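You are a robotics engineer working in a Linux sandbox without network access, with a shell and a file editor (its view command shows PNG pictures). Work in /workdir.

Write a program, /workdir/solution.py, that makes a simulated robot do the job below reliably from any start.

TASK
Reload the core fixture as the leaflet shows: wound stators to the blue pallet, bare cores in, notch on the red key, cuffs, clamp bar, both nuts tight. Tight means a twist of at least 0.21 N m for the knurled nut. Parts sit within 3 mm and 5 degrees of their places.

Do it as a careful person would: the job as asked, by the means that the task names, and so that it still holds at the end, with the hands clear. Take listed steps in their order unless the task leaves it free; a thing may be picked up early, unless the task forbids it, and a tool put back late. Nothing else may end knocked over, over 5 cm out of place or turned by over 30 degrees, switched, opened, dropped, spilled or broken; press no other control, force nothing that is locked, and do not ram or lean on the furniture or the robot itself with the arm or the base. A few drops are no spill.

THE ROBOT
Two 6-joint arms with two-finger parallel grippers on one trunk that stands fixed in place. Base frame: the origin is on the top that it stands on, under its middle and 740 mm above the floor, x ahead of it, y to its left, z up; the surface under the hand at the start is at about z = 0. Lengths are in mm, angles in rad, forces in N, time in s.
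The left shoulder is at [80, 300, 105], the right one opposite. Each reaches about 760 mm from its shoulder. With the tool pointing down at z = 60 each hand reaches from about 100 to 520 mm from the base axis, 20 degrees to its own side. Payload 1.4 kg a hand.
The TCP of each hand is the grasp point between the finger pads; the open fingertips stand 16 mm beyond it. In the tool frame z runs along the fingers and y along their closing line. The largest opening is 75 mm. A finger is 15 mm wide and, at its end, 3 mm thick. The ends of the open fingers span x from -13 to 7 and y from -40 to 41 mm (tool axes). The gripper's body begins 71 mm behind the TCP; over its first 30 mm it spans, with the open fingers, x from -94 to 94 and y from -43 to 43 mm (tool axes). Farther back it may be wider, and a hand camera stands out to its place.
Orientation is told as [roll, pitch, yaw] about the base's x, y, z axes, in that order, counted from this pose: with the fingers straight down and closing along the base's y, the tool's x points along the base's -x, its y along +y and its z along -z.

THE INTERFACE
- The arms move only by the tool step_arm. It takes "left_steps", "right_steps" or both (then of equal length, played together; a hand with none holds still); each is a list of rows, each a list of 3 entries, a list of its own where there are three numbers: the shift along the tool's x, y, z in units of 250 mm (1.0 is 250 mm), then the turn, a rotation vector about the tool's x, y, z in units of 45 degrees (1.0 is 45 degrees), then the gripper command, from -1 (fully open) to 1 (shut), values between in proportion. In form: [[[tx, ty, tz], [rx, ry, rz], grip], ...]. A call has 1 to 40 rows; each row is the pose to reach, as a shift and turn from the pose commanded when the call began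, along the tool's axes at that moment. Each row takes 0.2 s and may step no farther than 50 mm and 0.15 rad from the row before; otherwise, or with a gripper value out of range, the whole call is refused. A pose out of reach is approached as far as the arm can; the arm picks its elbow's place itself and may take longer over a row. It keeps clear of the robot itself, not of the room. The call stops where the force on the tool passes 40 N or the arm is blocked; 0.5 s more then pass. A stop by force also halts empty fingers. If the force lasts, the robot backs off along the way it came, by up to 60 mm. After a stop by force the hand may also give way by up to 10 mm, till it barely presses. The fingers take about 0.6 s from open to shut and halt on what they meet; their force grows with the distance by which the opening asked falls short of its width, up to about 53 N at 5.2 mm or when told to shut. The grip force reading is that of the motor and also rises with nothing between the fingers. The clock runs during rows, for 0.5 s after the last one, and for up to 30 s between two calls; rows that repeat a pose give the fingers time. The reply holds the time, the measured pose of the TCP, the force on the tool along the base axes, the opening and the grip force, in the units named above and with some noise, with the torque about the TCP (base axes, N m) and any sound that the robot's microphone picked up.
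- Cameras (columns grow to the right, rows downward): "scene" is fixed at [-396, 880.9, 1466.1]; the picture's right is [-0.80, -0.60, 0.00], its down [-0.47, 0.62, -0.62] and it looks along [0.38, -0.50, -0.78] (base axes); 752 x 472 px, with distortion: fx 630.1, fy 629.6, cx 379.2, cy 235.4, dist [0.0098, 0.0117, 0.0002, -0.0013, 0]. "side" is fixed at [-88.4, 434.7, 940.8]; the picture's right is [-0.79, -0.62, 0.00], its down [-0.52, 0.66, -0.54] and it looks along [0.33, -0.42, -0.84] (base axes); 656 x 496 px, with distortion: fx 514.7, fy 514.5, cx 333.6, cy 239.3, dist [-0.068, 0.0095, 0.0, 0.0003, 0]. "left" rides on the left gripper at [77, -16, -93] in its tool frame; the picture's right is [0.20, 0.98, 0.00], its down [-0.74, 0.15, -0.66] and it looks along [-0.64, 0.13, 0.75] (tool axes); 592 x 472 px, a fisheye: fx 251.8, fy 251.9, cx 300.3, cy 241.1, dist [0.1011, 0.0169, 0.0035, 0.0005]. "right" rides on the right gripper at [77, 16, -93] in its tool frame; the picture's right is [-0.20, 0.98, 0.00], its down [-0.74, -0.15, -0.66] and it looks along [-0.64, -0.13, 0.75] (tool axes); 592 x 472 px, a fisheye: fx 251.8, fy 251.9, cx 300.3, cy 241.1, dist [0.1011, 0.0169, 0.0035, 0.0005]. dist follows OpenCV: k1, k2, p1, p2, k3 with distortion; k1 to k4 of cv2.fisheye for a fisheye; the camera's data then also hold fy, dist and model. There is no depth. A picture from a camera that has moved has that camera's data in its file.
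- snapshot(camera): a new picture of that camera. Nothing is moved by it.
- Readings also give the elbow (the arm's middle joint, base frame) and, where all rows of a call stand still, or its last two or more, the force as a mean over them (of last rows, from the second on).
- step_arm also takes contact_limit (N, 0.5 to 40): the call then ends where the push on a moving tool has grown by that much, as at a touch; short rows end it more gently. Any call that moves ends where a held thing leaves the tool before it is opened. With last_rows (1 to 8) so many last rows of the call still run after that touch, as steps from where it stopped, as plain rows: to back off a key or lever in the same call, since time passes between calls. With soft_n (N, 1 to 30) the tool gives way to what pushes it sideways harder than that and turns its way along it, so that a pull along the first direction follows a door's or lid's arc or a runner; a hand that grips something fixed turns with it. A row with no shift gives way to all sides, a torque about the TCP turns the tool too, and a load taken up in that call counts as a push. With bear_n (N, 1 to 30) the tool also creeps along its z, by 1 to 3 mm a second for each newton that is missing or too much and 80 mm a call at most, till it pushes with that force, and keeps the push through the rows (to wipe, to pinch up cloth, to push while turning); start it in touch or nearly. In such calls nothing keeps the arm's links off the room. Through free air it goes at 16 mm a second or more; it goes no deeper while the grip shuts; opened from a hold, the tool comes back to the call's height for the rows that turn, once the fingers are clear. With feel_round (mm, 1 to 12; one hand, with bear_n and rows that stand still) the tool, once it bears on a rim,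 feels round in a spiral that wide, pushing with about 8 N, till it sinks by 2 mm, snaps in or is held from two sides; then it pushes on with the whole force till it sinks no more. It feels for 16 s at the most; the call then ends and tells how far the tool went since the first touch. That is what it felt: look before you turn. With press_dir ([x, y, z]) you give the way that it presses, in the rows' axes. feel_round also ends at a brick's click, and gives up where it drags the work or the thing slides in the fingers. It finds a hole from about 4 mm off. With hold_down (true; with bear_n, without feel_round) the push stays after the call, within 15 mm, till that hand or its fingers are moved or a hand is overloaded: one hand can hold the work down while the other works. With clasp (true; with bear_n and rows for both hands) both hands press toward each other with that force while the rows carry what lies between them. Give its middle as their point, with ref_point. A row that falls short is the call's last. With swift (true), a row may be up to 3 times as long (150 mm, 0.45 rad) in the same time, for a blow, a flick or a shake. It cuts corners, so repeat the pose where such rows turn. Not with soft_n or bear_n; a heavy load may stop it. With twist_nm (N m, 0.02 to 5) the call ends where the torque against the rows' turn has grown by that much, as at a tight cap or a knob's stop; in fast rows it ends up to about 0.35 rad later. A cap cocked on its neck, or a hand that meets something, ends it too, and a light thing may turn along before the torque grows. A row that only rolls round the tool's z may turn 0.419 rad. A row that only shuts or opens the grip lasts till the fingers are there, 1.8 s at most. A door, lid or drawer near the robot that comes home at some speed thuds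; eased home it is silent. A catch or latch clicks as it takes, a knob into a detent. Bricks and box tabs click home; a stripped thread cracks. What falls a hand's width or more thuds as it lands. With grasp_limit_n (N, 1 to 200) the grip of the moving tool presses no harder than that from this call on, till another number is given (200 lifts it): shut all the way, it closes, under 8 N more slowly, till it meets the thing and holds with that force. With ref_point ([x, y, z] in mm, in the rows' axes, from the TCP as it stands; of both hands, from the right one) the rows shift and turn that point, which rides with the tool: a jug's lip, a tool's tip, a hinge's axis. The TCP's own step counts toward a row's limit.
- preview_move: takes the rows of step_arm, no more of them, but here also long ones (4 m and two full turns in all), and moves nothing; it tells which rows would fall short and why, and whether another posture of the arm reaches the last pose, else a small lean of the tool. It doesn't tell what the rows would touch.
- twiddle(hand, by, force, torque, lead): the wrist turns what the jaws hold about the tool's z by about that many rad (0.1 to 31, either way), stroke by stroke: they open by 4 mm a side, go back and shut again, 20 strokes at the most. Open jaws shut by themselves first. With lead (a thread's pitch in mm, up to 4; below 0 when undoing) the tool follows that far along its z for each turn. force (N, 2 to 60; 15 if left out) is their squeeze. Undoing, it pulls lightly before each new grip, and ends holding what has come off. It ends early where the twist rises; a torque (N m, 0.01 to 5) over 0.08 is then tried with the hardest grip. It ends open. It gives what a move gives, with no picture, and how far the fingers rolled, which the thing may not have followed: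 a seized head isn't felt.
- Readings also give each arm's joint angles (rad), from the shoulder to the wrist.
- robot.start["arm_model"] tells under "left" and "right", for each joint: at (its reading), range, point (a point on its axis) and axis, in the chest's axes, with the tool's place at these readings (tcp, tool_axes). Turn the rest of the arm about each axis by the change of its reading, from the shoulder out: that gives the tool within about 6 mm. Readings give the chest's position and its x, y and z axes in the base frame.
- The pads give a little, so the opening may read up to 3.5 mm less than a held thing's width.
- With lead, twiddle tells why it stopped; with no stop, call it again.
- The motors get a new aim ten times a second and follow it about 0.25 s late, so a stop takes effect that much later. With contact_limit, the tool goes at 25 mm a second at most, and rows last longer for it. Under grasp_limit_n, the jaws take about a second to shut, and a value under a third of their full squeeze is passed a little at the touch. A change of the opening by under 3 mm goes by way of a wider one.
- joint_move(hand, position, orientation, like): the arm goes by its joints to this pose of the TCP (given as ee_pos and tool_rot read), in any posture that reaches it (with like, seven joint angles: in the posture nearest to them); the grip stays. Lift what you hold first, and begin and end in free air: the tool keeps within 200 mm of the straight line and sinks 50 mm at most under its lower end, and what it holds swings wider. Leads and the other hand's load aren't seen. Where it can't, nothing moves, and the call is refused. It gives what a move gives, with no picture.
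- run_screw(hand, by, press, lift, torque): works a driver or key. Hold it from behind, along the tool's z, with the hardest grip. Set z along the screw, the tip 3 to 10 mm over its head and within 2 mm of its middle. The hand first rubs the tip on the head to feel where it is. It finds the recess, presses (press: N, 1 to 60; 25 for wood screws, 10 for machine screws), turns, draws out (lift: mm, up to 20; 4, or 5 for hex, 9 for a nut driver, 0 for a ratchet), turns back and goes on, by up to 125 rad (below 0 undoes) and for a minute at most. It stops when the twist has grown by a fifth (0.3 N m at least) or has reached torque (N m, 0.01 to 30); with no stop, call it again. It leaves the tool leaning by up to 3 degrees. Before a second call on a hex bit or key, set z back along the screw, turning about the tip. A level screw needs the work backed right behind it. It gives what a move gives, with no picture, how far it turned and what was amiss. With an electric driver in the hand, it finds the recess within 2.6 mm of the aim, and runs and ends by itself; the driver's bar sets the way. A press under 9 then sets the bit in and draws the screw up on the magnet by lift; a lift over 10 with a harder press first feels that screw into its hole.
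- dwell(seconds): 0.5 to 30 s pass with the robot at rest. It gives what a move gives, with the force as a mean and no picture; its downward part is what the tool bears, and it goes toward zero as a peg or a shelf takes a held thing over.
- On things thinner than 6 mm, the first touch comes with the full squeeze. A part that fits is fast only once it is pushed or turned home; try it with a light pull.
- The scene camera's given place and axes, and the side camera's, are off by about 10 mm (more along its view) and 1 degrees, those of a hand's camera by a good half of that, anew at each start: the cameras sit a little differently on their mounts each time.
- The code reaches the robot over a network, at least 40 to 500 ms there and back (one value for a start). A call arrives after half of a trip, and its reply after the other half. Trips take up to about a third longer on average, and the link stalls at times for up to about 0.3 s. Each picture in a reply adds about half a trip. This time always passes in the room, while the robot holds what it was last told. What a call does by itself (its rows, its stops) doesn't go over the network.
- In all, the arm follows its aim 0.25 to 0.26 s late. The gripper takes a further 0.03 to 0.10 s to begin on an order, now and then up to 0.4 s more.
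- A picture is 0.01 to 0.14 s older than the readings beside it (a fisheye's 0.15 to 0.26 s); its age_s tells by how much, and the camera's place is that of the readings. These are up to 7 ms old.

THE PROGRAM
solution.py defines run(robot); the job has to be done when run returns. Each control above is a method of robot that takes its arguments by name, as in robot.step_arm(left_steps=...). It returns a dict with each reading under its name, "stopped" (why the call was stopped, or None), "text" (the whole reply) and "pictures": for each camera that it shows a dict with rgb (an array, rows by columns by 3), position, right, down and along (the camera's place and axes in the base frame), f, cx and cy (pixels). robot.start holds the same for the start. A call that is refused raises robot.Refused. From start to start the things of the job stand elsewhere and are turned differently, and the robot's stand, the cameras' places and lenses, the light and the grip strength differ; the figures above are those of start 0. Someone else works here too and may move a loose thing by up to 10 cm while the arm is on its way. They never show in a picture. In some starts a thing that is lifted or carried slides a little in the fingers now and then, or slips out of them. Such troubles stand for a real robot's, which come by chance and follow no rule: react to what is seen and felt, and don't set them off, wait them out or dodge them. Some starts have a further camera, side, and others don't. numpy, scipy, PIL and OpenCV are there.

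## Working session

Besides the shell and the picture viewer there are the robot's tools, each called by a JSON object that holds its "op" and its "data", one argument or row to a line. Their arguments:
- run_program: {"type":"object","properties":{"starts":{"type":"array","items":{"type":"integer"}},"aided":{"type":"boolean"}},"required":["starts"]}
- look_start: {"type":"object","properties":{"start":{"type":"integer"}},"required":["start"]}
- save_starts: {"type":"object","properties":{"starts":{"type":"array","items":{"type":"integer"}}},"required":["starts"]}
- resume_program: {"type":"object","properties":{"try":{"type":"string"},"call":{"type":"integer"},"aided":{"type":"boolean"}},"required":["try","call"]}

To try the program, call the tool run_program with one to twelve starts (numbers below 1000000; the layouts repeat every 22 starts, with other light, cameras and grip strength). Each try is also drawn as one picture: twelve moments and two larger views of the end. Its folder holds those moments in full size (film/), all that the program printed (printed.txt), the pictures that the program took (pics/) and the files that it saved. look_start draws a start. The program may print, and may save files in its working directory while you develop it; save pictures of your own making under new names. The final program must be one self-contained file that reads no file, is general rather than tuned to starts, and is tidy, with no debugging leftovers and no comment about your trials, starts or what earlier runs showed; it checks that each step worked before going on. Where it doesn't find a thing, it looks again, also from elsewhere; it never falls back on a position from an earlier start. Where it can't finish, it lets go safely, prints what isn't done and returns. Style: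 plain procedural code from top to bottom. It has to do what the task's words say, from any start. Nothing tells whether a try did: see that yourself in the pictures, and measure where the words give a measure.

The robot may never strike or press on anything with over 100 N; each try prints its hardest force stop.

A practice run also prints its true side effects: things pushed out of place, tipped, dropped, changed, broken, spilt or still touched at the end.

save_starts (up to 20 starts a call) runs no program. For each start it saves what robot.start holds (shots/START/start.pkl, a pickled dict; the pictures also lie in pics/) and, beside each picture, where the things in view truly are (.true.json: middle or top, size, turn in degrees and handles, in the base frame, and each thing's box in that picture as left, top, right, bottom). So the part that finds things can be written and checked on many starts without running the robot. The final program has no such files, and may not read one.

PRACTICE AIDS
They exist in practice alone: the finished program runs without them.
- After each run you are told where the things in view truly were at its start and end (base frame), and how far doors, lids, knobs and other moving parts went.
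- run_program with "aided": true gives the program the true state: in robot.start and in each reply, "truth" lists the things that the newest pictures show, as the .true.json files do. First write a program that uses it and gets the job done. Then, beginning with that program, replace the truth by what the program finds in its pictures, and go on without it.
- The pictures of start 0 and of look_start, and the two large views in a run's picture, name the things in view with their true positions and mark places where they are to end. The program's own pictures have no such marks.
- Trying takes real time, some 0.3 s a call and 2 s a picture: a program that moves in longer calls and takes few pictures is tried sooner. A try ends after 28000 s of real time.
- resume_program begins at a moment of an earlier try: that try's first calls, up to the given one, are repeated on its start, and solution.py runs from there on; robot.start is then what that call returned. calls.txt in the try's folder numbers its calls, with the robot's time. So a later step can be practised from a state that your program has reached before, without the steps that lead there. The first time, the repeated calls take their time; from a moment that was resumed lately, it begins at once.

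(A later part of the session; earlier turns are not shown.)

```bash
cd /workdir; cat src/f_motion.py
```

```text
# ---------------------------------------------------------------- moving the arms

FRICTION = np.array([0.004, 0.008, 0.014, 0.0105, 0.0095, 0.011])
FRICTION_BY_REACH = np.array([0, 2.8, 0, 6, 15, 0]) * 1e-5
STIFFNESS = np.array([80, 80, 80, 10, 10, 10]) * 1000.0
TUCKED = np.array([0.0, -0.1, 1.65, 1.3, np.pi / 2, 0.0])
PARKED = TUCKED - [0.8, 0, 0, 0, 0, 0]
arms = {}


def note_readings(reply):
    for hand in HANDS:
        rot = Rotation.from_euler("xyz", reply[hand + "_tool_rot"]).as_matrix() @ TOOL_DOWN
        arms[hand].update(joints=chain_angles(hand, (np.array(reply[hand + "_ee_pos"]), rot)),
                          width=reply[hand + "_gripper_width"])


def reset_arms(robot):
    """An arm's aim is its commanded joint angles, its way how each joint moved last, from -1 to 1."""
    for hand in HANDS:
        arms[hand] = dict(way=np.zeros(6), opening=75, part=None, hold=None, adrift=True, blocked=[])
    note_readings(robot.start)
    for arm in arms.values():
        arm["aim"] = arm["joints"]


def load_of(hand):
    return SHAPES[arms[hand]["part"]["kind"]]["weight"] if arms[hand]["part"] else 0.0


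def true_joints(hand):
    return corrected(hand, arms[hand]["joints"], arms[hand]["way"], load_of(hand))


def tool_pose(hand):
    return forward(hand, true_joints(hand))[0]


def sag(hand, q):
    """What the joints have to be told beyond their place to bear the held part."""
    return jacobian(hand, q, np.zeros(3))[2] * load_of(hand) / STIFFNESS


def friction(hand, q):
    """What the joints have to be told beyond their place to move at all."""
    return FRICTION + FRICTION_BY_REACH * abs(jacobian(hand, q, GRIPPER_MIDDLE)[2])


def joint_room(hand, q):
    """How far the joints are from their limits and the elbow from being straight."""
    q = q - arm_numbers(hand, OFFSET)
    room = np.minimum(q - JOINT_LOW, JOINT_HIGH - q).min(-1)
    return np.nan_to_num(np.minimum(room, q[..., 2] - 0.45), nan=-1.0)


def body_room(hand, q):
    """How far the gripper is from where the robot stops it short of its own body."""
    mirror, (tool, points, axes) = np.array([1, -SIDE[hand], 1]), chain(hand, q - arm_numbers(hand, OFFSET))
    balls, shoulder, elbow = carry(tool, GUARD_BALLS[:, :3] * mirror), points[..., 1:2, :], points[..., 2:3, :]
    upper_arm = shoulder, elbow - 28 * cross(axes[..., 1:2, :], unit(elbow - shoulder)), 45
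    gaps = []
    for start, end, radius in [(rod[:3] * mirror, rod[3:6] * mirror, rod[6]) for rod in GUARD_RODS] + [upper_arm]:
        share = np.clip(((balls - start) * (end - start)).sum(-1) / norm(end - start)**2, 0, 1)
        gaps.append(norm(balls - start - share[..., None] * (end - start)) - GUARD_BALLS[:, 3] - radius)
    return np.nan_to_num(np.min(gaps, (0, -1)), nan=-99)


def back_off(robot, hand):
    """Shifts a gripper that was stopped short of the robot's own body a little away from it."""
    arm, (position, rot) = arms[hand], tool_pose(hand)
    shifts = 15 * unit(np.mgrid[-1:2, -1:2, 0:2].reshape(3, -1).T + 0.1 * UP)
    rooms = body_room(hand, inverse(hand, (position + shifts, np.tile(rot, (len(shifts), 1, 1)))))
    for shift in shifts[np.argsort(-rooms)[:10:2]]:
        reply = robot.step_arm(**{hand + "_steps": [[(shift @ rot / 250).tolist(), [0, 0, 0], 1 - arm["opening"] / 37.5]]})
        note_readings(reply)
        if "out of reach" not in reply["text"]:
            break


def command(robot, hand, aims, pace=30, **options):
    """Plays joint aims in rows no longer than the pace. Gives the reply, or None if the arm was stopped."""
    arm, rows = arms[hand], []
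    for start, end in zip([arm["aim"]] + aims, aims):
        (places, rots), _, _ = chain(hand, np.linspace(start, end, 9))
        swing = norm(to_vector(rots[1:] @ np.swapaxes(rots[:-1], 1, 2))).max()
        rows += list(np.linspace(start, end, 2 + int(8 * max(norm(np.diff(places, axis=0)).max() / pace, swing / 0.14)))[1:])
    rows.append(rows[-1])
    for chunk in np.array_split(rows, 1 + len(rows) // 40):
        shifts, rots = compose(invert(chain(hand, arm["aim"])[0]), chain(hand, chunk)[0])
        steps = [[shift.tolist(), spin.tolist(), float(1 - arm["opening"] / 37.5)]
                 for shift, spin in zip(shifts / 250, to_vector(rots) / (np.pi / 4))]
        reply = robot.step_arm(**{hand + "_steps": steps}, **options)
        note_readings(reply)
        arm["aim"] = chunk[-1]
        if reply["stopped"] or "out of reach" in reply["text"]:
            if "would meet" in reply["text"]:
                back_off(robot, hand)
            arm.update(aim=arm["joints"], adrift=True, blocked=arm["blocked"] + [aims[-1]])
            return None
    return reply


def aims_for(hand, route):
    """Joint aims that make up for the joints' errors, their friction and the load along a route."""
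    arm, aims = arms[hand], []
    for start, end in zip([true_joints(hand)] + route, route):
        arm["way"] = np.clip(arm["way"] + (end - start) / 0.004, -1, 1)
        aims.append(end - joint_error(hand, end, arm["way"], load_of(hand)) + friction(hand, end) * arm["way"] + sag(hand, end))
    return aims


def follow(robot, hand, route, pace=30, **options):
    return command(robot, hand, aims_for(hand, route), pace, **options)


def wrist_step(hand, hold, goal):
    """The turns of the shoulder and the wrist that bring a held thing to a goal's place and heading."""
    now = compose(tool_pose(hand), hold)
    error = np.r_[goal[0] - now[0], 100 * to_vector(goal[1] @ now[1].T)[2]]
    gains = jacobian(hand, true_joints(hand), hold[0])[[0, 1, 2, 5]] * [0, 1, 0, 1, 1, 1] * [[1], [1], [1], [100]]
    return np.linalg.solve(gains.T @ gains + 100 * np.eye(6), gains.T @ error)


def steer(robot, hand, hold, goal, least):
    """Corrects what is left after a move. The light joints do it, each if it is off by more than its least."""
    arm, push = arms[hand], np.full(6, 0.85)
    for _ in range(5):
        step, before = wrist_step(hand, hold, goal), arm["joints"]
        step[abs(step) < least] = 0
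        if not step.any():
            return True
        arm["way"] = np.clip(arm["way"] + step / 0.004, -1, 1)
        if not command(robot, hand, [before + step + np.sign(step) * push * friction(hand, before) + sag(hand, before)]):
            return False
        push = np.where(abs(arm["joints"] - before) < 0.3 * abs(step), push + 0.2, 0.85)
    return True


def set_opening(robot, hand, opening):
    arms[hand]["opening"] = opening
    command(robot, hand, [arms[hand]["aim"]] * 3)
    return arms[hand]["width"]


def regain_aim(robot, hand):
    """After a stop the commanded pose is known only roughly. This sets it anew, in free air."""
    arm = arms[hand]
    position, rot = chain(hand, arm["aim"])[0]
    try:
        note_readings(robot.joint_move(hand=hand, position=position.tolist(),
                                       orientation=Rotation.from_matrix(rot @ TOOL_DOWN).as_euler("xyz").tolist()))
        arm["adrift"] = False
    except robot.Refused:
        pass


def lifted(hand, q, height):
    """Joint angles with the tool higher, and leaning outward as far as the arm needs for that."""
    (position, rot), _, axes = forward(hand, q)
    leans, upward = np.arange(0, 0.9, 0.02)[:, None], unit(UP - rot[2, 1] * rot[:, 1])
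    options = np.vstack([inverse(hand, (position + height * upward, from_vector(-leans * axes[1]) @ rot)), q])
    return options[np.argmax(np.minimum(joint_room(hand, options), min(0.06, joint_room(hand, q))))]


def gripper_points(hand, width):
    """Points on the fingers, the gripper's body, the camera and the wrist, in the tool frame."""
    finger = []
    for z in (16, 9, 0, -13, -26, -39, -52):
        back = z - 19
        finger += [(x, np.interp(z, (-52, -13, 16), (24, 7, 2)), z) for x in np.linspace(back, 8, 2 - back // 14)]
        finger.append((back, 0, z))
    body = [(x, y, z) for x, z in ((-94, -58), (-62, -58), (-26, -66), (8, -66), (-94, -101)) for y in (-43, 0, 43)]
    camera = [(x, y - 16 * SIDE[hand], z) for x, z in ((40, -95), (65, -82), (88, -82), (108, -100), (108, -125))
              for y in (-20, 0, 20)]
    wrist = [circle(42, z, WRIST[0], spacing=99)[::2, :3] for z in (-130, -180, -240)]
    return np.vstack([finger_points(np.array(finger), sign, width) for sign in (1, -1)] + [body, camera] + wrist)


def hull_points(kind):
    """Points on the outside of a part."""
    return np.vstack([(circle(outer, z + sign * half, spacing=16) if outer else rectangle(x, y, z + sign * half, 16))[:, :3]
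                      for _, _, z, x, y, half, outer, _ in SHAPES[kind]["solids"] for sign in (1, -1)])


def crowding(hand, route, points, solids):
    """A cost for the length of a route and for how near the points on the tool come to things."""
    steps = np.vstack([np.linspace(a, b, 2 + int(abs(b - a) @ [12, 12, 10, 7, 5, 4]))[1:] for a, b in zip(route, route[1:])])
    places = carry(forward(hand, steps)[0], points)
    gaps = np.minimum(nearest(places, solids, 30), places[..., 2] - 25 * (room_at(places) < 15)).min(1)
    return (np.maximum(24 - np.minimum(gaps, body_room(hand, steps) + 8), 0)**2).sum() / 20 + len(steps) / 5


def travel(robot, hand, goal, opening=None):
    """Takes the arm to these joint angles over whatever is in between."""
    arm = arms[hand]
    if arm["adrift"]:
        regain_aim(robot, hand)
    start, arm["opening"] = true_joints(hand), arm["opening"] if opening is None else opening
    points, solids = gripper_points(hand, max(arm["width"], arm["opening"])), all_solids()
    if arm["part"]:
        points = np.vstack([points, carry(arm["hold"], hull_points(arm["part"]["kind"]))])
    routes = [[start, goal]]
    for height, tuck in ((30, 0), (60, 0), (95, 0), (40, 0.35), (80, 0.35), (40, 0.7), (80, 0.7), (60, 1)):
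        first, last = lifted(hand, start, height), lifted(hand, goal, height)
        inner = [q + tuck * (TUCKED - q) * [0, 1, 1, 1, 1, 0] for q in (first, last)]
        routes.append([start, first, *inner[:2 * bool(tuck)], last, goal])
    return follow(robot, hand, min(routes, key=lambda route: crowding(hand, route, points, solids))[1:])


def park(robot, hand):
    if abs(true_joints(hand)[:4] - PARKED[:4]).max() > 0.15:
        travel(robot, hand, PARKED)


def take_turn(robot, hand, goal, opening):
    """Has the other arm make way, then takes this one to the joint angles."""
    park(robot, HANDS[1 - HANDS.index(hand)])
    return travel(robot, hand, goal, opening)


def rise(robot, hand, height):
    q = true_joints(hand)
    return follow(robot, hand, [lifted(hand, q, share * height) for share in (0.3, 0.6, 1)], 12)


def take_view(robot, hand):
    arm = arms[hand]
    view = make_view(robot.snapshot(camera=hand)["pictures"][hand])
    view.update(hand=hand, joints=arm["joints"], way=arm["way"], load=load_of(hand), width=arm["width"])
    return view


def look(robot, hand):
    """A new view from a hand's camera, which also keeps the arm's calibration true."""
    arm, view = arms[hand], take_view(robot, hand)
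    mask_gripper(view, mount_pose(hand))
    add_colours(view, world[hand])
    held = solids_of(arm["part"]["kind"], compose(tool_pose(hand), arm["hold"])) if arm["part"] else NO_SOLIDS
    view["hits"] = localise(view, np.vstack([held] + [solids_of(part["kind"], part["pose"])
                                                      for part in world["parts"] if not part["hand"]]))
    for part in world["parts"]:
        if part["seat"]:
            part["pose"] = seat_pose(part["seat"])
    return view


# The survey's tool poses for the right arm: bearing and distance from its foot, height, roll, sideways lean.
SURVEY = [(-0.5, 270, 200, -1.9, 0.4), (0.0, 350, 230, -1.9, 0.4), (0.55, 300, 210, -1.9, 0.4), (1.0, 270, 200, -1.9, 0.4),
          (1.1, 250, 200, 1.9, -0.4), (0.5, 330, 230, 1.9, -0.4), (-0.15, 370, 230, 1.9, -0.4), (-0.7, 330, 230, 1.9, -0.4)]


def survey(robot):
    """Views of the whole bench from high up, by one arm after the other."""
    views = []
    reset_belief()
    for hand in HANDS:
        arms[hand]["opening"] = 75
        follow(robot, hand, [lifted(hand, true_joints(hand), 70)])
        regain_aim(robot, hand)
        follow(robot, hand, [PARKED])
    for hand in HANDS:
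        mirror = -SIDE[hand]
        for bearing, distance, height, roll, lean in SURVEY:
            swing = turn(2, mirror * bearing)
            pose = (swing @ [distance, 0, height] + [60, -300 * mirror, 0],
                    swing @ turn(1, -0.3) @ turn(0, mirror * lean) @ turn(2, mirror * roll) @ TOOL_DOWN)
            follow(robot, hand, [inverse(hand, pose)], 40)
            views.append(take_view(robot, hand))
        follow(robot, hand, [PARKED], 40)
    return views
```

```bash
cd /workdir; cat src/g_plan.py
```

```text
# ---------------------------------------------------------------- planning

PAD = np.array([0.0, 0.0, 10.0])
YAWS = np.arange(36) * np.pi / 18
PITCHES = np.arange(-12, 13) * 0.1
HANDOVER_COST = 14
COST_LIMIT = 70


def grasps(kind):
    """The tool's poses in a part's frame, by yaw about the part's axis and pitch about the closing line."""
    rot = turn(2, YAWS)[:, None] @ turn(1, PITCHES) @ TOOL_DOWN
    return SHAPES[kind]["grip"] * UP - rot @ PAD, rot


def closeness(places, solids, margins=0.0):
    """A cost that grows steeply as sets of points come near solids, the bench or unknown clutter."""
    gaps = [(gap - margins).min(-1) for gap in distances(places, solids, 25)]
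    clutter = (ramp(-room_at(places), -14, -4) * ramp(-places[..., 2], -50, -25)).max(-1)
    return np.exp(np.minimum(4 - np.array(gaps + [99 + clutter]), 30) / 2.5).sum(0) + 4 * clutter


def tool_costs(hand, tools, opening, solids, spare=0):
    """How hard it is to have the open gripper at each of these poses, with some room to spare."""
    points, q = gripper_points(hand, opening), inverse(hand, tools)
    margins, room = spare + 7 * ramp(-points[:, 2], 0, 60), joint_room(hand, q)
    floor = (carry(tools, points)[..., 2] - margins).min(-1)
    costs, usable = np.full(room.shape, np.inf), (room > 0.05) & (floor > 0)
    if usable.any():
        places = carry((tools[0][usable], tools[1][usable]), points)
        above = inverse(hand, (tools[0][usable] + 40 * UP, tools[1][usable]))
        guard = np.minimum(body_room(hand, q[usable]), body_room(hand, np.where(np.isnan(above), q[usable], above)) + 3)
        costs[usable] = (closeness(places, solids, margins) + 70 * ramp(-guard, -18, 2)**2
                         + sum(20 * np.exp(-(norm(q[usable] - failed) / 0.35)**2) for failed in arms[hand]["blocked"]))
    return costs + np.exp(np.minimum(4 - floor, 30) / 2.5) + 3 * ramp(-room, -0.3, -0.05)**2 + 4 * (1 + tools[1][..., 2, 2])


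def grasp_costs(hand, kind, pose, solids):
    return tool_costs(hand, compose(pose, grasps(kind)), SHAPES[kind]["opening"], solids)


def viewpoint(target, sight, distance):
    """A hand and its joint angles for a clear look at a point from about a direction, and how far off that is."""
    random, solids, options = np.random.default_rng(0), all_solids(), []
    yaw, pitch, roll, stretch = random.uniform(-1, 1, (4, 1500))
    rot = turn(2, np.pi * yaw) @ turn(1, pitch) @ turn(0, 0.6 * roll) @ TOOL_DOWN
    for hand in HANDS:
        eye, axes = mount_pose(hand)
        ray = rot @ axes @ unit(np.array([0, -0.3, 1]))
        tools = target - distance * (1 + 0.2 * stretch[:, None]) * ray - rot @ eye, rot
        q, off = inverse(hand, tools), np.arccos(np.clip(-ray @ sight, -1, 1))
        costs = tool_costs(hand, tools, 75, solids, 20) + 30 * off**2 + 2 * norm(np.nan_to_num(q) - true_joints(hand))
        options.append((costs.min(), hand, q[costs.argmin()], off[costs.argmin()]))
    cost, *best = min(options, key=lambda option: option[0])
    return best if cost < COST_LIMIT else None


def turned(costs):
    """Grasp costs for each turn of the part about the vertical."""
    return costs[(np.arange(36)[:, None] + np.arange(36)) % 36]


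def loose_parts(kind=None):
    return [part for part in world["parts"] if not part["seat"] and kind in (None, part["kind"])]


def gap_between(part, kind, pose):
    return nearest(carry(part["pose"], hull_points(part["kind"])), solids_of(kind, pose)).min()


def stroke_for(hand, seat, hold):
    """The headings along the longest clockwise turn that a hand can give a nut on its stud."""
    poses = np.tile(seat_pose(seat)[0], (36, 1)), turn(2, YAWS)
    free = tool_costs(hand, compose(poses, invert(hold)), SHAPES["nut"]["opening"], all_solids()) < 5
    lengths = np.cumprod(free[(np.arange(36)[:, None] - np.arange(36)) % 36], 1).sum(1)
    return YAWS[lengths.argmax()] - np.arange(0, YAWS[max(lengths.max() - 1, 3)], 0.13)


def seat_costs(hand, seat, part):
    """Grasp costs at a seat, for each turn of the part that fits it."""
    kind, pose = seat[0], seat_pose(seat)
    blocked = any(gap_between(other, kind, pose) < 0 for other in loose_parts() if other is not part)
    costs = turned(grasp_costs(hand, kind, pose, all_solids(part))) + 6 * PITCHES**2 + 99 * blocked
    costs[np.arange(36) % (36 // SHAPES[kind]["alike"]) > 0] = np.inf
    if kind == "nut":
        span = np.ptp(stroke_for(hand, seat, (SHAPES[kind]["grip"] * UP + PAD, TOOL_DOWN)))
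        costs[..., (abs(PITCHES) > 0.01) | (span < 1)] = np.inf
        costs += 30 / span - 7
    return costs


def free_spots(part, target):
    """Roomy points of the bench, the ones on the way from the part to the target first."""
    points, found = BENCH[65:250:5, 140:640:5].reshape(-1, 3), []
    room = np.minimum(nearest(points + 8 * UP, all_solids(part)), room_at(points))
    merit = np.minimum(room, 95) - 0.08 * (norm(points - part["pose"][0]) + norm(points - target))
    merit[room < SHAPES[part["kind"]]["width"] / 2 + 16] = -np.inf
    while len(found) < 12 and merit.max() > -np.inf:
        found.append(points[merit.argmax()])
        merit[norm(points - found[-1]) < 65] = -np.inf
    return found


def resting(kind, pose):
    """A pose moved up or down till the part just stands on the bench."""
    return pose[0] - carry(pose, hull_points(kind))[:, 2].min() * UP, pose[1]


def make_plan(part, hand, yaw, pitch, goal, seat, cost):
    position, rot = grasps(part["kind"])
    return dict(part=part, hand=hand, hold=invert((position[yaw, pitch], rot[yaw, pitch])), goal=goal, seat=seat, cost=cost)


def direct_plan(part, picks, seat, places):
    """The best way to take a part straight to a seat."""
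    costs = np.array([picks[hand] + places[hand] for hand in HANDS])
    side, spin, yaw, pitch = np.unravel_index(costs.argmin(), costs.shape)
    goal = compose(seat_pose(seat), (np.zeros(3), turn(2, YAWS[spin])))
    return make_plan(part, HANDS[side], yaw, pitch, goal, seat, costs.min())


def indirect_plan(part, picks, target, onward):
    """The best way to stand a part on a free spot, given the grasp costs for its way on from there."""
    kind, solids, best = part["kind"], all_solids(part), dict(cost=np.inf)
    leans = PITCHES[:, None] - PITCHES
    lean_costs = np.where(abs(leans) < 0.45, 40 * leans**2, np.inf)
    for spot in free_spots(part, target):
        pose = spot + SHAPES[kind]["rest"] * UP, np.eye(3)
        there = {hand: turned(grasp_costs(hand, kind, pose, solids)) for hand in HANDS}
        later = closeness(carry((pose[0], turn(2, YAWS)), hull_points(kind)), solids, 5) + HANDOVER_COST
        if onward:
            later = later + np.min([(there[hand] + onward[hand]).min((1, 2)) for hand in HANDS], 0)
        for hand in HANDS:
            costs = (picks[hand][:, :, None] + lean_costs) + (there[hand] + later[:, None, None])[:, :, None]
            if costs.min() < best["cost"]:
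                spin, yaw, pitch, final = np.unravel_index(costs.argmin(), costs.shape)
                rot = turn(2, YAWS[spin] + YAWS[yaw]) @ turn(1, PITCHES[final] - PITCHES[pitch]) @ turn(2, -YAWS[yaw])
                best = make_plan(part, hand, yaw, pitch, resting(kind, (spot, rot)), None, costs.min())
    return best


def pick_costs(part, settled=None):
    """Grasp costs for a part where it lies. A settled hand would rather stay as it is turned."""
    kind, solids = part["kind"], all_solids(part)
    swept = closeness(carry(part["pose"], hull_points(kind))[None] + 25 * UP, solids, -6)[0]
    costs = {hand: grasp_costs(hand, kind, part["pose"], solids) + min(swept, 30) for hand in HANDS}
    if settled:
        likeness = (compose(part["pose"], grasps(kind))[1] * tool_pose(settled)[1]).sum((-1, -2))
        costs[settled] = costs[settled] - 5 * ramp(likeness, 2.5, 3)
    return costs


def free_seats(kind):
    taken = [part["seat"] for part in world["parts"]]
    return [(kind, number) for number in range(WANTED[kind]) if (kind, number) not in taken]


def plan_part(part, seat, settled=None):
    """The best next move for a part on its way to a seat, or with no seat out of the way."""
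    picks = pick_costs(part, settled)
    if not seat:
        return indirect_plan(part, picks, part["pose"][0], None)
    places = {hand: seat_costs(hand, seat, part) for hand in HANDS}
    best = direct_plan(part, picks, seat, places)
    if part["kind"] == "nut" and tilt_of(part["pose"]) > 0.15:
        best["cost"] += 30
    if best["cost"] > HANDOVER_COST + 8 + min(costs.min() for costs in picks.values()):
        onward = {hand: places[hand].min(0) for hand in HANDS}
        best = min(best, indirect_plan(part, picks, seat_pose(seat)[0], onward), key=lambda plan: plan["cost"])
    return best


def easiest_goal(hand, poses):
    """Of many poses for the held part, the one that the hand reaches best, or None."""
    arm = arms[hand]
    costs = tool_costs(hand, compose(poses, invert(arm["hold"])), SHAPES[arm["part"]["kind"]]["opening"], all_solids())
    costs = costs + 40 * tilt_of(poses)**2 + 2 * norm(to_vector(poses[1] @ compose(tool_pose(hand), arm["hold"])[1].T))
    return (poses[0][costs.argmin()], poses[1][costs.argmin()]) if costs.min() < COST_LIMIT else None


def spare_goal(hand):
    """A pose on a free spot in which the hand can set down the part that it holds, or None."""
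    part, pose = arms[hand]["part"], compose(tool_pose(hand), arms[hand]["hold"])
    level = turn(2, -heading_of(pose)) @ tool_pose(hand)[1][:, 1]
    rots = [turn(2, yaw) @ from_vector(lean * level) for yaw in YAWS[::2] for lean in (0, -0.2, 0.2, -0.4, 0.4)]
    poses = [resting(part["kind"], (spot, rot)) for spot in free_spots(dict(part, pose=pose), pose[0]) for rot in rots]
    return easiest_goal(hand, [np.array(column) for column in zip(*poses)]) if poses else None


def choose_move(kind):
    """Pairs the loose parts of a kind with the free seats, and gives the pair that is easiest now."""
    parts, seats = loose_parts(kind), free_seats(kind)
    costs = np.zeros((len(parts), len(seats)))
    for row, part in enumerate(parts):
        picks = pick_costs(part)
        least = min(min(pick.min() for pick in picks.values()), COST_LIMIT)
        for column, seat in enumerate(seats):
            places = {hand: seat_costs(hand, seat, part) for hand in HANDS}
            detour = least + HANDOVER_COST + 8 + min(min(place.min() for place in places.values()), COST_LIMIT)
            costs[row, column] = min(direct_plan(part, picks, seat, places)["cost"], detour) + 10 * part["misses"]
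    row, column = min(zip(*linear_sum_assignment(costs)), key=lambda pair: costs[pair])
    return parts[row], seats[column]
```

```bash
cd /workdir; cat src/h_task.py
```

```text
# ---------------------------------------------------------------- looking for parts

def forget(part):
    world["parts"] = [other for other in world["parts"] if other is not part]


def look_at(robot, target, sight, distance, leeway=1.0):
    """A view of a point from about a direction, or None if no hand gets within the leeway of that."""
    choice = viewpoint(target, unit(sight), distance)
    if not choice or choice[2] > leeway:
        return None
    take_turn(robot, choice[0], choice[1], 75)
    return look(robot, choice[0])


def search(robot, kind, targets, sight=UP):
    """Looks at one point of the bench after the other till one more part of a kind is found."""
    known = len(parts_of(kind))
    for target in targets:
        if view := look_at(robot, target * [1, 1, 0], sight, 270):
            discover(kind, [view])
        if len(parts_of(kind)) > known:
            return True
    return False


def search_bench(robot, kind):
    """Searches the whole bench from above, then from either side."""
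    middle = stand_pose("fixture")[0] * [0, 1, 0]
    rows = [middle + [x, y, 0] for y in (-380, -130, 130, 380) for x in (190, 430)]
    return any(search(robot, kind, rows[::order], np.array(sight))
               for order, sight in ((1, [0, 0, 1]), (-1, [-0.2, 0.5, 1]), (1, [-0.2, -0.5, 1])))


def search_near(robot, part, view=None):
    """Gives a part up as not being where it was thought, and looks for it round there."""
    forget(part)
    known = len(parts_of(part["kind"]))
    if view:
        discover(part["kind"], [view])
    if len(parts_of(part["kind"])) == known:
        search(robot, part["kind"], part["pose"][0] + [[0, 0, 0], [40, 80, 0], [-40, -80, 0]])


def find_again(part, view):
    """Updates a part's pose from a close view. False if the part isn't there."""
    kind, solids, before = part["kind"], all_solids(part), part["pose"]
    spread = (4, 4, 2, 0.015, 0.015, 0.04) if kind == "bar" else (5, 5, 2.5, 0.1, 0.1, 0.1)
    before = before[0] + max(0, -carry(before, hull_points(kind))[:, 2].min()) * UP, before[1]
    pose, score = track_part(kind, before, [view], solids, spread, 0.6)
    if kind != "bar":
        pose, score = levelled(kind, pose, score, [view], solids, 0.6)
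        if score < 0.6 and (wider := search_part(kind, before[0], [view], solids, (8, 8, 6)))[1] > score + 0.05:
            pose, score = wider
        if kind == "stator" and pose[1][:, 2] @ before[1][:, 2] < 0 and tilt_of(pose) > 0.8:
            pose = pose[0], pose[1] @ turn(0, np.pi)
        pose = headed(kind, pose, [view], before)
    part.update(pose=pose if score > 0.3 else part["pose"], score=score)
    return score > 0.3


def find_top(robot, part):
    """Looks at the ends of a stator that lies on its side, and takes the one with the leads as its top."""
    marks = {}
    for sign in (1, -1):
        sight = unit(unit(sign * part["pose"][1][:, 2] * [1, 1, 0]) + 0.8 * UP)
        view = look_at(robot, part["pose"][0], sight, 180, 0.4)
        if view and find_again(part, view):
            marks[sign] = lead_marks((part["pose"][0], part["pose"][1] * [1, sign, sign]), view)
            if marks[sign] > 0.35:
                break
    if marks.get(-1, 0.2) > marks.get(1, 0.2):
        part["pose"] = part["pose"][0], part["pose"][1] @ turn(0, np.pi)
    part["sure"] = True


# ---------------------------------------------------------------- picking

HOVER = 50
GRIP_LEAST = np.array([9, 0.008, 9, 0.008, 0.012, 0.06])


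def joints_for(hand, pose, hold):
    return inverse(hand, compose(pose, invert(hold)))


def held_pose(hand):
    return compose(tool_pose(hand), arms[hand]["hold"])


def holding(hand):
    return abs(arms[hand]["width"] + 1 - SHAPES[arms[hand]["part"]["kind"]]["width"]) < 5


def approach(robot, part, seat):
    """Brings a hand over a part and looks at it from there. Gives the plan for it, or None."""
    settled = None
    for _ in range(5):
        if part["kind"] == "stator" and tilt_of(part["pose"]) > 1.1 and not part["sure"]:
            find_top(robot, part)
            settled = None
        plan = plan_part(part, seat, settled)
        if plan["cost"] > COST_LIMIT:
            return None
        hand = plan["hand"]
        hover = lifted(hand, joints_for(hand, part["pose"], plan["hold"]), HOVER)
        if hand == settled and abs(hover - true_joints(hand)) @ [350, 350, 300, 100, 70, 50] < 50:
            return plan
        settled = hand if take_turn(robot, hand, hover, SHAPES[part["kind"]]["opening"]) else None
        if settled and not find_again(part, view := look(robot, hand)):
            search_near(robot, part, view)
            return None
    return None


def let_go(robot, hand, pose):
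    """Opens the fingers and lifts them clear of a part, which is then thought to be at a pose."""
    arm, part = arms[hand], arms[hand]["part"]
    part.update(hand=None, pose=pose)
    arm["part"] = None
    set_opening(robot, hand, SHAPES[part["kind"]]["opening"])
    rise(robot, hand, HOVER)


def pick(robot, plan):
    """Grips a part from the hover and lifts it. False if it isn't in the hand then."""
    hand, part, hold = plan["hand"], plan["part"], plan["hold"]
    q = joints_for(hand, part["pose"], hold)
    if not (follow(robot, hand, [lifted(hand, q, HOVER - 8)])
            and follow(robot, hand, [lifted(hand, q, height) for height in (28, 14, 0)], 10)
            and norm(compose(tool_pose(hand), hold)[0] - part["pose"][0]) < 10
            and steer(robot, hand, hold, part["pose"], GRIP_LEAST)):
        rise(robot, hand, HOVER)
        return False
    hold = compose(invert(tool_pose(hand)), part["pose"])[0] * [1, 0, 1], hold[1]
    set_opening(robot, hand, 0)
    part["hand"] = hand
    arms[hand].update(part=part, hold=hold)
    if not (holding(hand) and rise(robot, hand, 40) and holding(hand)):
        let_go(robot, hand, part["pose"])
        return False
    return True


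# ---------------------------------------------------------------- placing

NUT_LEAD = 1.25 / (2 * np.pi)
NUT_RUN = 36
TIGHT = 0.33


def measure_hold(robot, hand):
    """Looks at the held part and at what is under it, and updates how the part sits in the hand."""
    arm, view = arms[hand], look(robot, hand)
    kind, inside = arm["part"]["kind"], dict(view, pose=mount_pose(hand), clear=view["lit"])
    before = arm["hold"][0] * [1, 0, 1], arm["hold"][1]
    spread = (1.5, 1, 1.5, 0.02, 0.03, 0.05) if kind == "nut" else (3, 1, 3, 0.02, 0.07, 0.05)
    hold, score = track_part(kind, before, [inside], NO_SOLIDS, spread, 1)
    if score < 0.5:
        wider = track_part(kind, before, [inside], NO_SOLIDS, (7, 1, 7, 0.04, 0.25, 0.12), 1)
        hold, score = wider if wider[1] > score + 0.04 else (hold, score)
    arm["part"]["score"] = score
    if score > 0.25:
        arm["hold"] = hold


def bring(robot, hand, goal, height):
    """Carries the held part to a height over a goal and measures it there. False if it doesn't get there."""
    for _ in range(3):
        before = arms[hand]["hold"]
        q = joints_for(hand, goal, before)
        if joint_room(hand, q) < 0 or not travel(robot, hand, lifted(hand, q, height)) or not holding(hand):
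            return False
        measure_hold(robot, hand)
        if norm(difference(arms[hand]["hold"], before) * [1, 1, 1, 50, 50, 50]) < 8:
            break
    return joint_room(hand, joints_for(hand, goal, arms[hand]["hold"])) > 0


def wobble(robot, hand, goal, bearing):
    """Lowers the held part into its seat, circling and leaning, so that its low edge finds the way in."""
    hold, shape = arms[hand]["hold"], SHAPES[arms[hand]["part"]["kind"]]
    heights = np.r_[np.linspace(5, -5, 32) + shape["entry"], np.linspace(shape["entry"] - 5, shape["depth"], 9)[1:]]
    angles, share = np.arange(40) * np.pi / 4, np.clip(np.linspace(39 / 8, 0, 40), 0, 1)[:, None]
    lean = np.tile(shape["lean"] * np.array([np.sin(bearing), -np.cos(bearing)]), (40, 1))
    steps = share * np.c_[shape["circle"] * np.cos(angles), shape["circle"] * np.sin(angles), 0 * angles,
                          lean, shape["swing"] * np.sin(0.7 * angles)]
    route = joints_for(hand, nudge(goal, steps + heights[:, None] * np.eye(6)[2]), hold)
    return (joint_room(hand, route).min() > -0.05 and follow(robot, hand, [lifted(hand, route[0], 6), route[0]], 8)
            and follow(robot, hand, list(route)))


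def is_seated(part, view):
    """Whether a view shows a part as it is meant to stand. If not, its pose is set to what the view shows."""
    pose, score = track_part(part["kind"], part["pose"], [view], all_solids(part), (2, 2, 3, 0.06, 0.06, 0.02), 1)
    off = difference(pose, part["pose"])
    if score > 0.33 and norm(off[:2]) < 3 and -4 < off[2] < 2 and norm(off[3:5]) < 0.07 and abs(off[5]) < 0.07:
        return True
    find_again(part, view)
    return False


def turn_nut(robot, hand, seat, hold, heights, headings, pace=30):
    """Takes a hand through the poses that it has with a nut at these heights over its seat and these headings."""
    poses = seat_pose(seat)[0] + (heights + 0 * headings)[:, None] * UP, turn(2, headings)
    return follow(robot, hand, list(joints_for(hand, poses, hold)), pace)


def start_nut(robot, hand, seat, headings):
    """Gives the held nut its first turn on the stud. False if it then comes off at a light pull."""
    hold = arms[hand]["hold"]
    if not turn_nut(robot, hand, seat, hold, SHAPES["nut"]["depth"], headings):
        return not holding(hand)
    low = held_pose(hand)[0][2]
    if not turn_nut(robot, hand, seat, hold, 14, headings[-1:], 3):
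        return True
    if held_pose(hand)[0][2] > low + 3.5 and holding(hand):
        return False
    turn_nut(robot, hand, seat, hold, 6, headings[-1:], 3)
    return True


def regrip_nut(robot, hand, seat, hold, height, headings):
    """Opens the fingers, goes back to the start of the stroke and shuts them. False if no nut is in them then."""
    set_opening(robot, hand, SHAPES["nut"]["opening"])
    now = np.cos(headings - heading_of(compose(tool_pose(hand), hold))).argmax()
    if arms[hand]["adrift"] or not turn_nut(robot, hand, seat, hold, height, headings[now::-1]):
        rise(robot, hand, HOVER)
        if not travel(robot, hand, lifted(hand, joints_for(hand, (seat_pose(seat)[0], turn(2, headings[0])), hold), HOVER)):
            return False
        look(robot, hand)
        turn_nut(robot, hand, seat, hold, height + np.array([28, 14, 0]), headings[[0, 0, 0]], 10)
    set_opening(robot, hand, 0)
    return holding(hand)


def tighten(robot, hand, seat, hold):
    """Runs a started nut down, in short pieces near its seat, till the wrist's twist tells twice that it is tight."""
    headings = stroke_for(hand, seat, hold)
    span, idle, strained, misses = headings[0] - headings[-1], [], 0, 0
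    turned = span
    while turned < 1.6 * NUT_RUN and misses < 4:
        heights = np.maximum(NUT_RUN - turned + headings - headings[0], 0) * NUT_LEAD
        if not regrip_nut(robot, hand, seat, hold, heights[0], headings):
            misses += 2
            arms[hand]["adrift"] = True
            continue
        careful = turned + span > NUT_RUN - 2 or misses or strained
        for piece in np.array_split(np.arange(1, len(headings)), len(headings) // 3 if careful else 1):
            reply = turn_nut(robot, hand, seat, hold, heights[piece], headings[piece])
            if not reply:
                misses += 1
                break
            twist = reply[hand + "_wrist_torque"][2]
            strained = strained + 1 if twist > TIGHT + min(np.median(idle or [1]), 0.15) else 0
            if strained == 2:
                return True
            idle.append(twist)
        turned += span
    return False


def insert(robot, plan):
    """Tries to get the held part down into its seat, or a nut onto its thread. Gives the seated pose, or None."""
    hand, seat, kind = plan["hand"], plan["seat"], plan["part"]["kind"]
    spin = compose(invert(seat_pose(seat)), plan["goal"])
    for attempt in range(4):
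        if kind == "nut":
            headings = stroke_for(hand, seat, arms[hand]["hold"])
            spin = np.zeros(3), turn(2, headings[0] - heading_of(seat_pose(seat)))
        if bring(robot, hand, compose(seat_pose(seat), spin), SHAPES[kind]["entry"] + 24):
            goal = compose(seat_pose(seat), spin)
            if kind == "nut" and arms[hand]["hold"][1][2, 2] > -0.985:
                break
            if (wobble(robot, hand, goal, heading_of(seat_pose(seat)) + (0, 1.6, -1.6, 0)[attempt])
                    and held_pose(hand)[0][2] < goal[0][2] + SHAPES[kind]["home"]
                    and (kind != "nut" or start_nut(robot, hand, seat, headings))):
                return goal
            rise(robot, hand, SHAPES[kind]["entry"] + 15)
        elif holding(hand):
            rots = turn(2, YAWS[::36 // SHAPES[kind]["alike"]])
            goal = easiest_goal(hand, compose(seat_pose(seat), (np.zeros((len(rots), 3)), rots)))
            if not goal:
                break
            spin = compose(invert(seat_pose(seat)), goal)
        if not holding(hand):
            break
    return None


def set_down(robot, hand, goal):
    """Stands the held part on the bench, at the goal or else on another free spot."""
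    arm, part = arms[hand], arms[hand]["part"]
    for _ in range(3):
        goal = goal or spare_goal(hand)
        if goal and bring(robot, hand, goal, 30) or not holding(hand):
            break
        goal = None
    if not holding(hand):
        return False
    goal = goal or resting(part["kind"], (held_pose(hand)[0] * [1, 1, 0], held_pose(hand)[1]))
    q = np.nan_to_num(joints_for(hand, nudge(goal, -3 * np.eye(6)[2]), arm["hold"]) - true_joints(hand)) + true_joints(hand)
    follow(robot, hand, [lifted(hand, q, 12), q], 6)
    let_go(robot, hand, (np.r_[goal[0][:2], SHAPES[part["kind"]]["rest"]], turn(2, heading_of(goal))))
    return True


def deliver(robot, plan):
    """Takes the held part to its seat and checks it there, or else stands it on the bench. True if it went as planned."""
    hand, part, seat = plan["hand"], plan["part"], plan["seat"]
    if seat and (goal := insert(robot, plan)):
        tight = part["kind"] == "nut" and tighten(robot, hand, seat, plan["hold"])
        let_go(robot, hand, goal)
        view = look(robot, hand)
        part["pose"] = seat_pose(seat)[0], goal[1]
        seated = is_seated(part, view)
        if part["kind"] != "nut":
            part["seat"] = seat if seated else None
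        elif tight or part["score"] > 0.3 and norm((part["pose"][0] - goal[0])[:2]) < 4:
            part.update(seat=seat, faulty=not (tight and seated))
        return bool(part["seat"])
    if holding(hand) and set_down(robot, hand, None if seat else plan["goal"]):
        return not seat
    let_go(robot, hand, held_pose(hand))
    search_near(robot, part)
    return False


# ---------------------------------------------------------------- the job

def move_part(robot, part, seat):
    plan = approach(robot, part, seat)
    return bool(plan) and pick(robot, plan) and deliver(robot, plan)


def make_room(robot, part, seat):
    """Moves aside the loose part that crowds another part or its seat the most."""
    others = [(min(gap_between(other, part["kind"], pose) for pose in (part["pose"], seat_pose(seat))), other)
              for other in loose_parts() if other is not part and other["kind"] != "bar"]
    gap, other = min(others, key=lambda item: item[0], default=(99, None))
    return gap < 25 and move_part(robot, other, None)


def fill_seats(robot, kind):
    """Puts all parts of a kind in their seats. False if that fails."""
    for _ in range(3 * WANTED[kind] + 6):
        if not free_seats(kind) or not (loose_parts(kind) or search_bench(robot, kind)):
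            break
        part, seat = choose_move(kind)
        if not move_part(robot, part, seat) and any(other is part for other in world["parts"]):
            part["misses"] += 1
            if part["misses"] == 2:
                make_room(robot, part, seat)
            if part["misses"] == 4:
                world["ghosts"].append(part["pose"][0])
                search_near(robot, part)
    return not free_seats(kind) and not any(part["faulty"] for part in parts_of(kind))


STEPS = {"stator": "wound stators onto the pallet", "core": "bare cores into the fixture", "cuff": "cuffs onto the cores",
         "bar": "clamp bar onto the studs", "nut": "both nuts tight"}


def run(robot):
    prepare_shapes()
    reset_arms(robot)
    if not any(map_bench(survey(robot)) for _ in range(2)):
        print("Nothing is done: the fixture or the pallet was not found.")
        return
    steps = list(STEPS)
    while steps and fill_seats(robot, steps[0]):
        steps.pop(0)
    for hand in HANDS:
        park(robot, hand)
    print("Not done: " + "; ".join(STEPS[kind] for kind in steps) + "." if steps else "The fixture is reloaded.")
```

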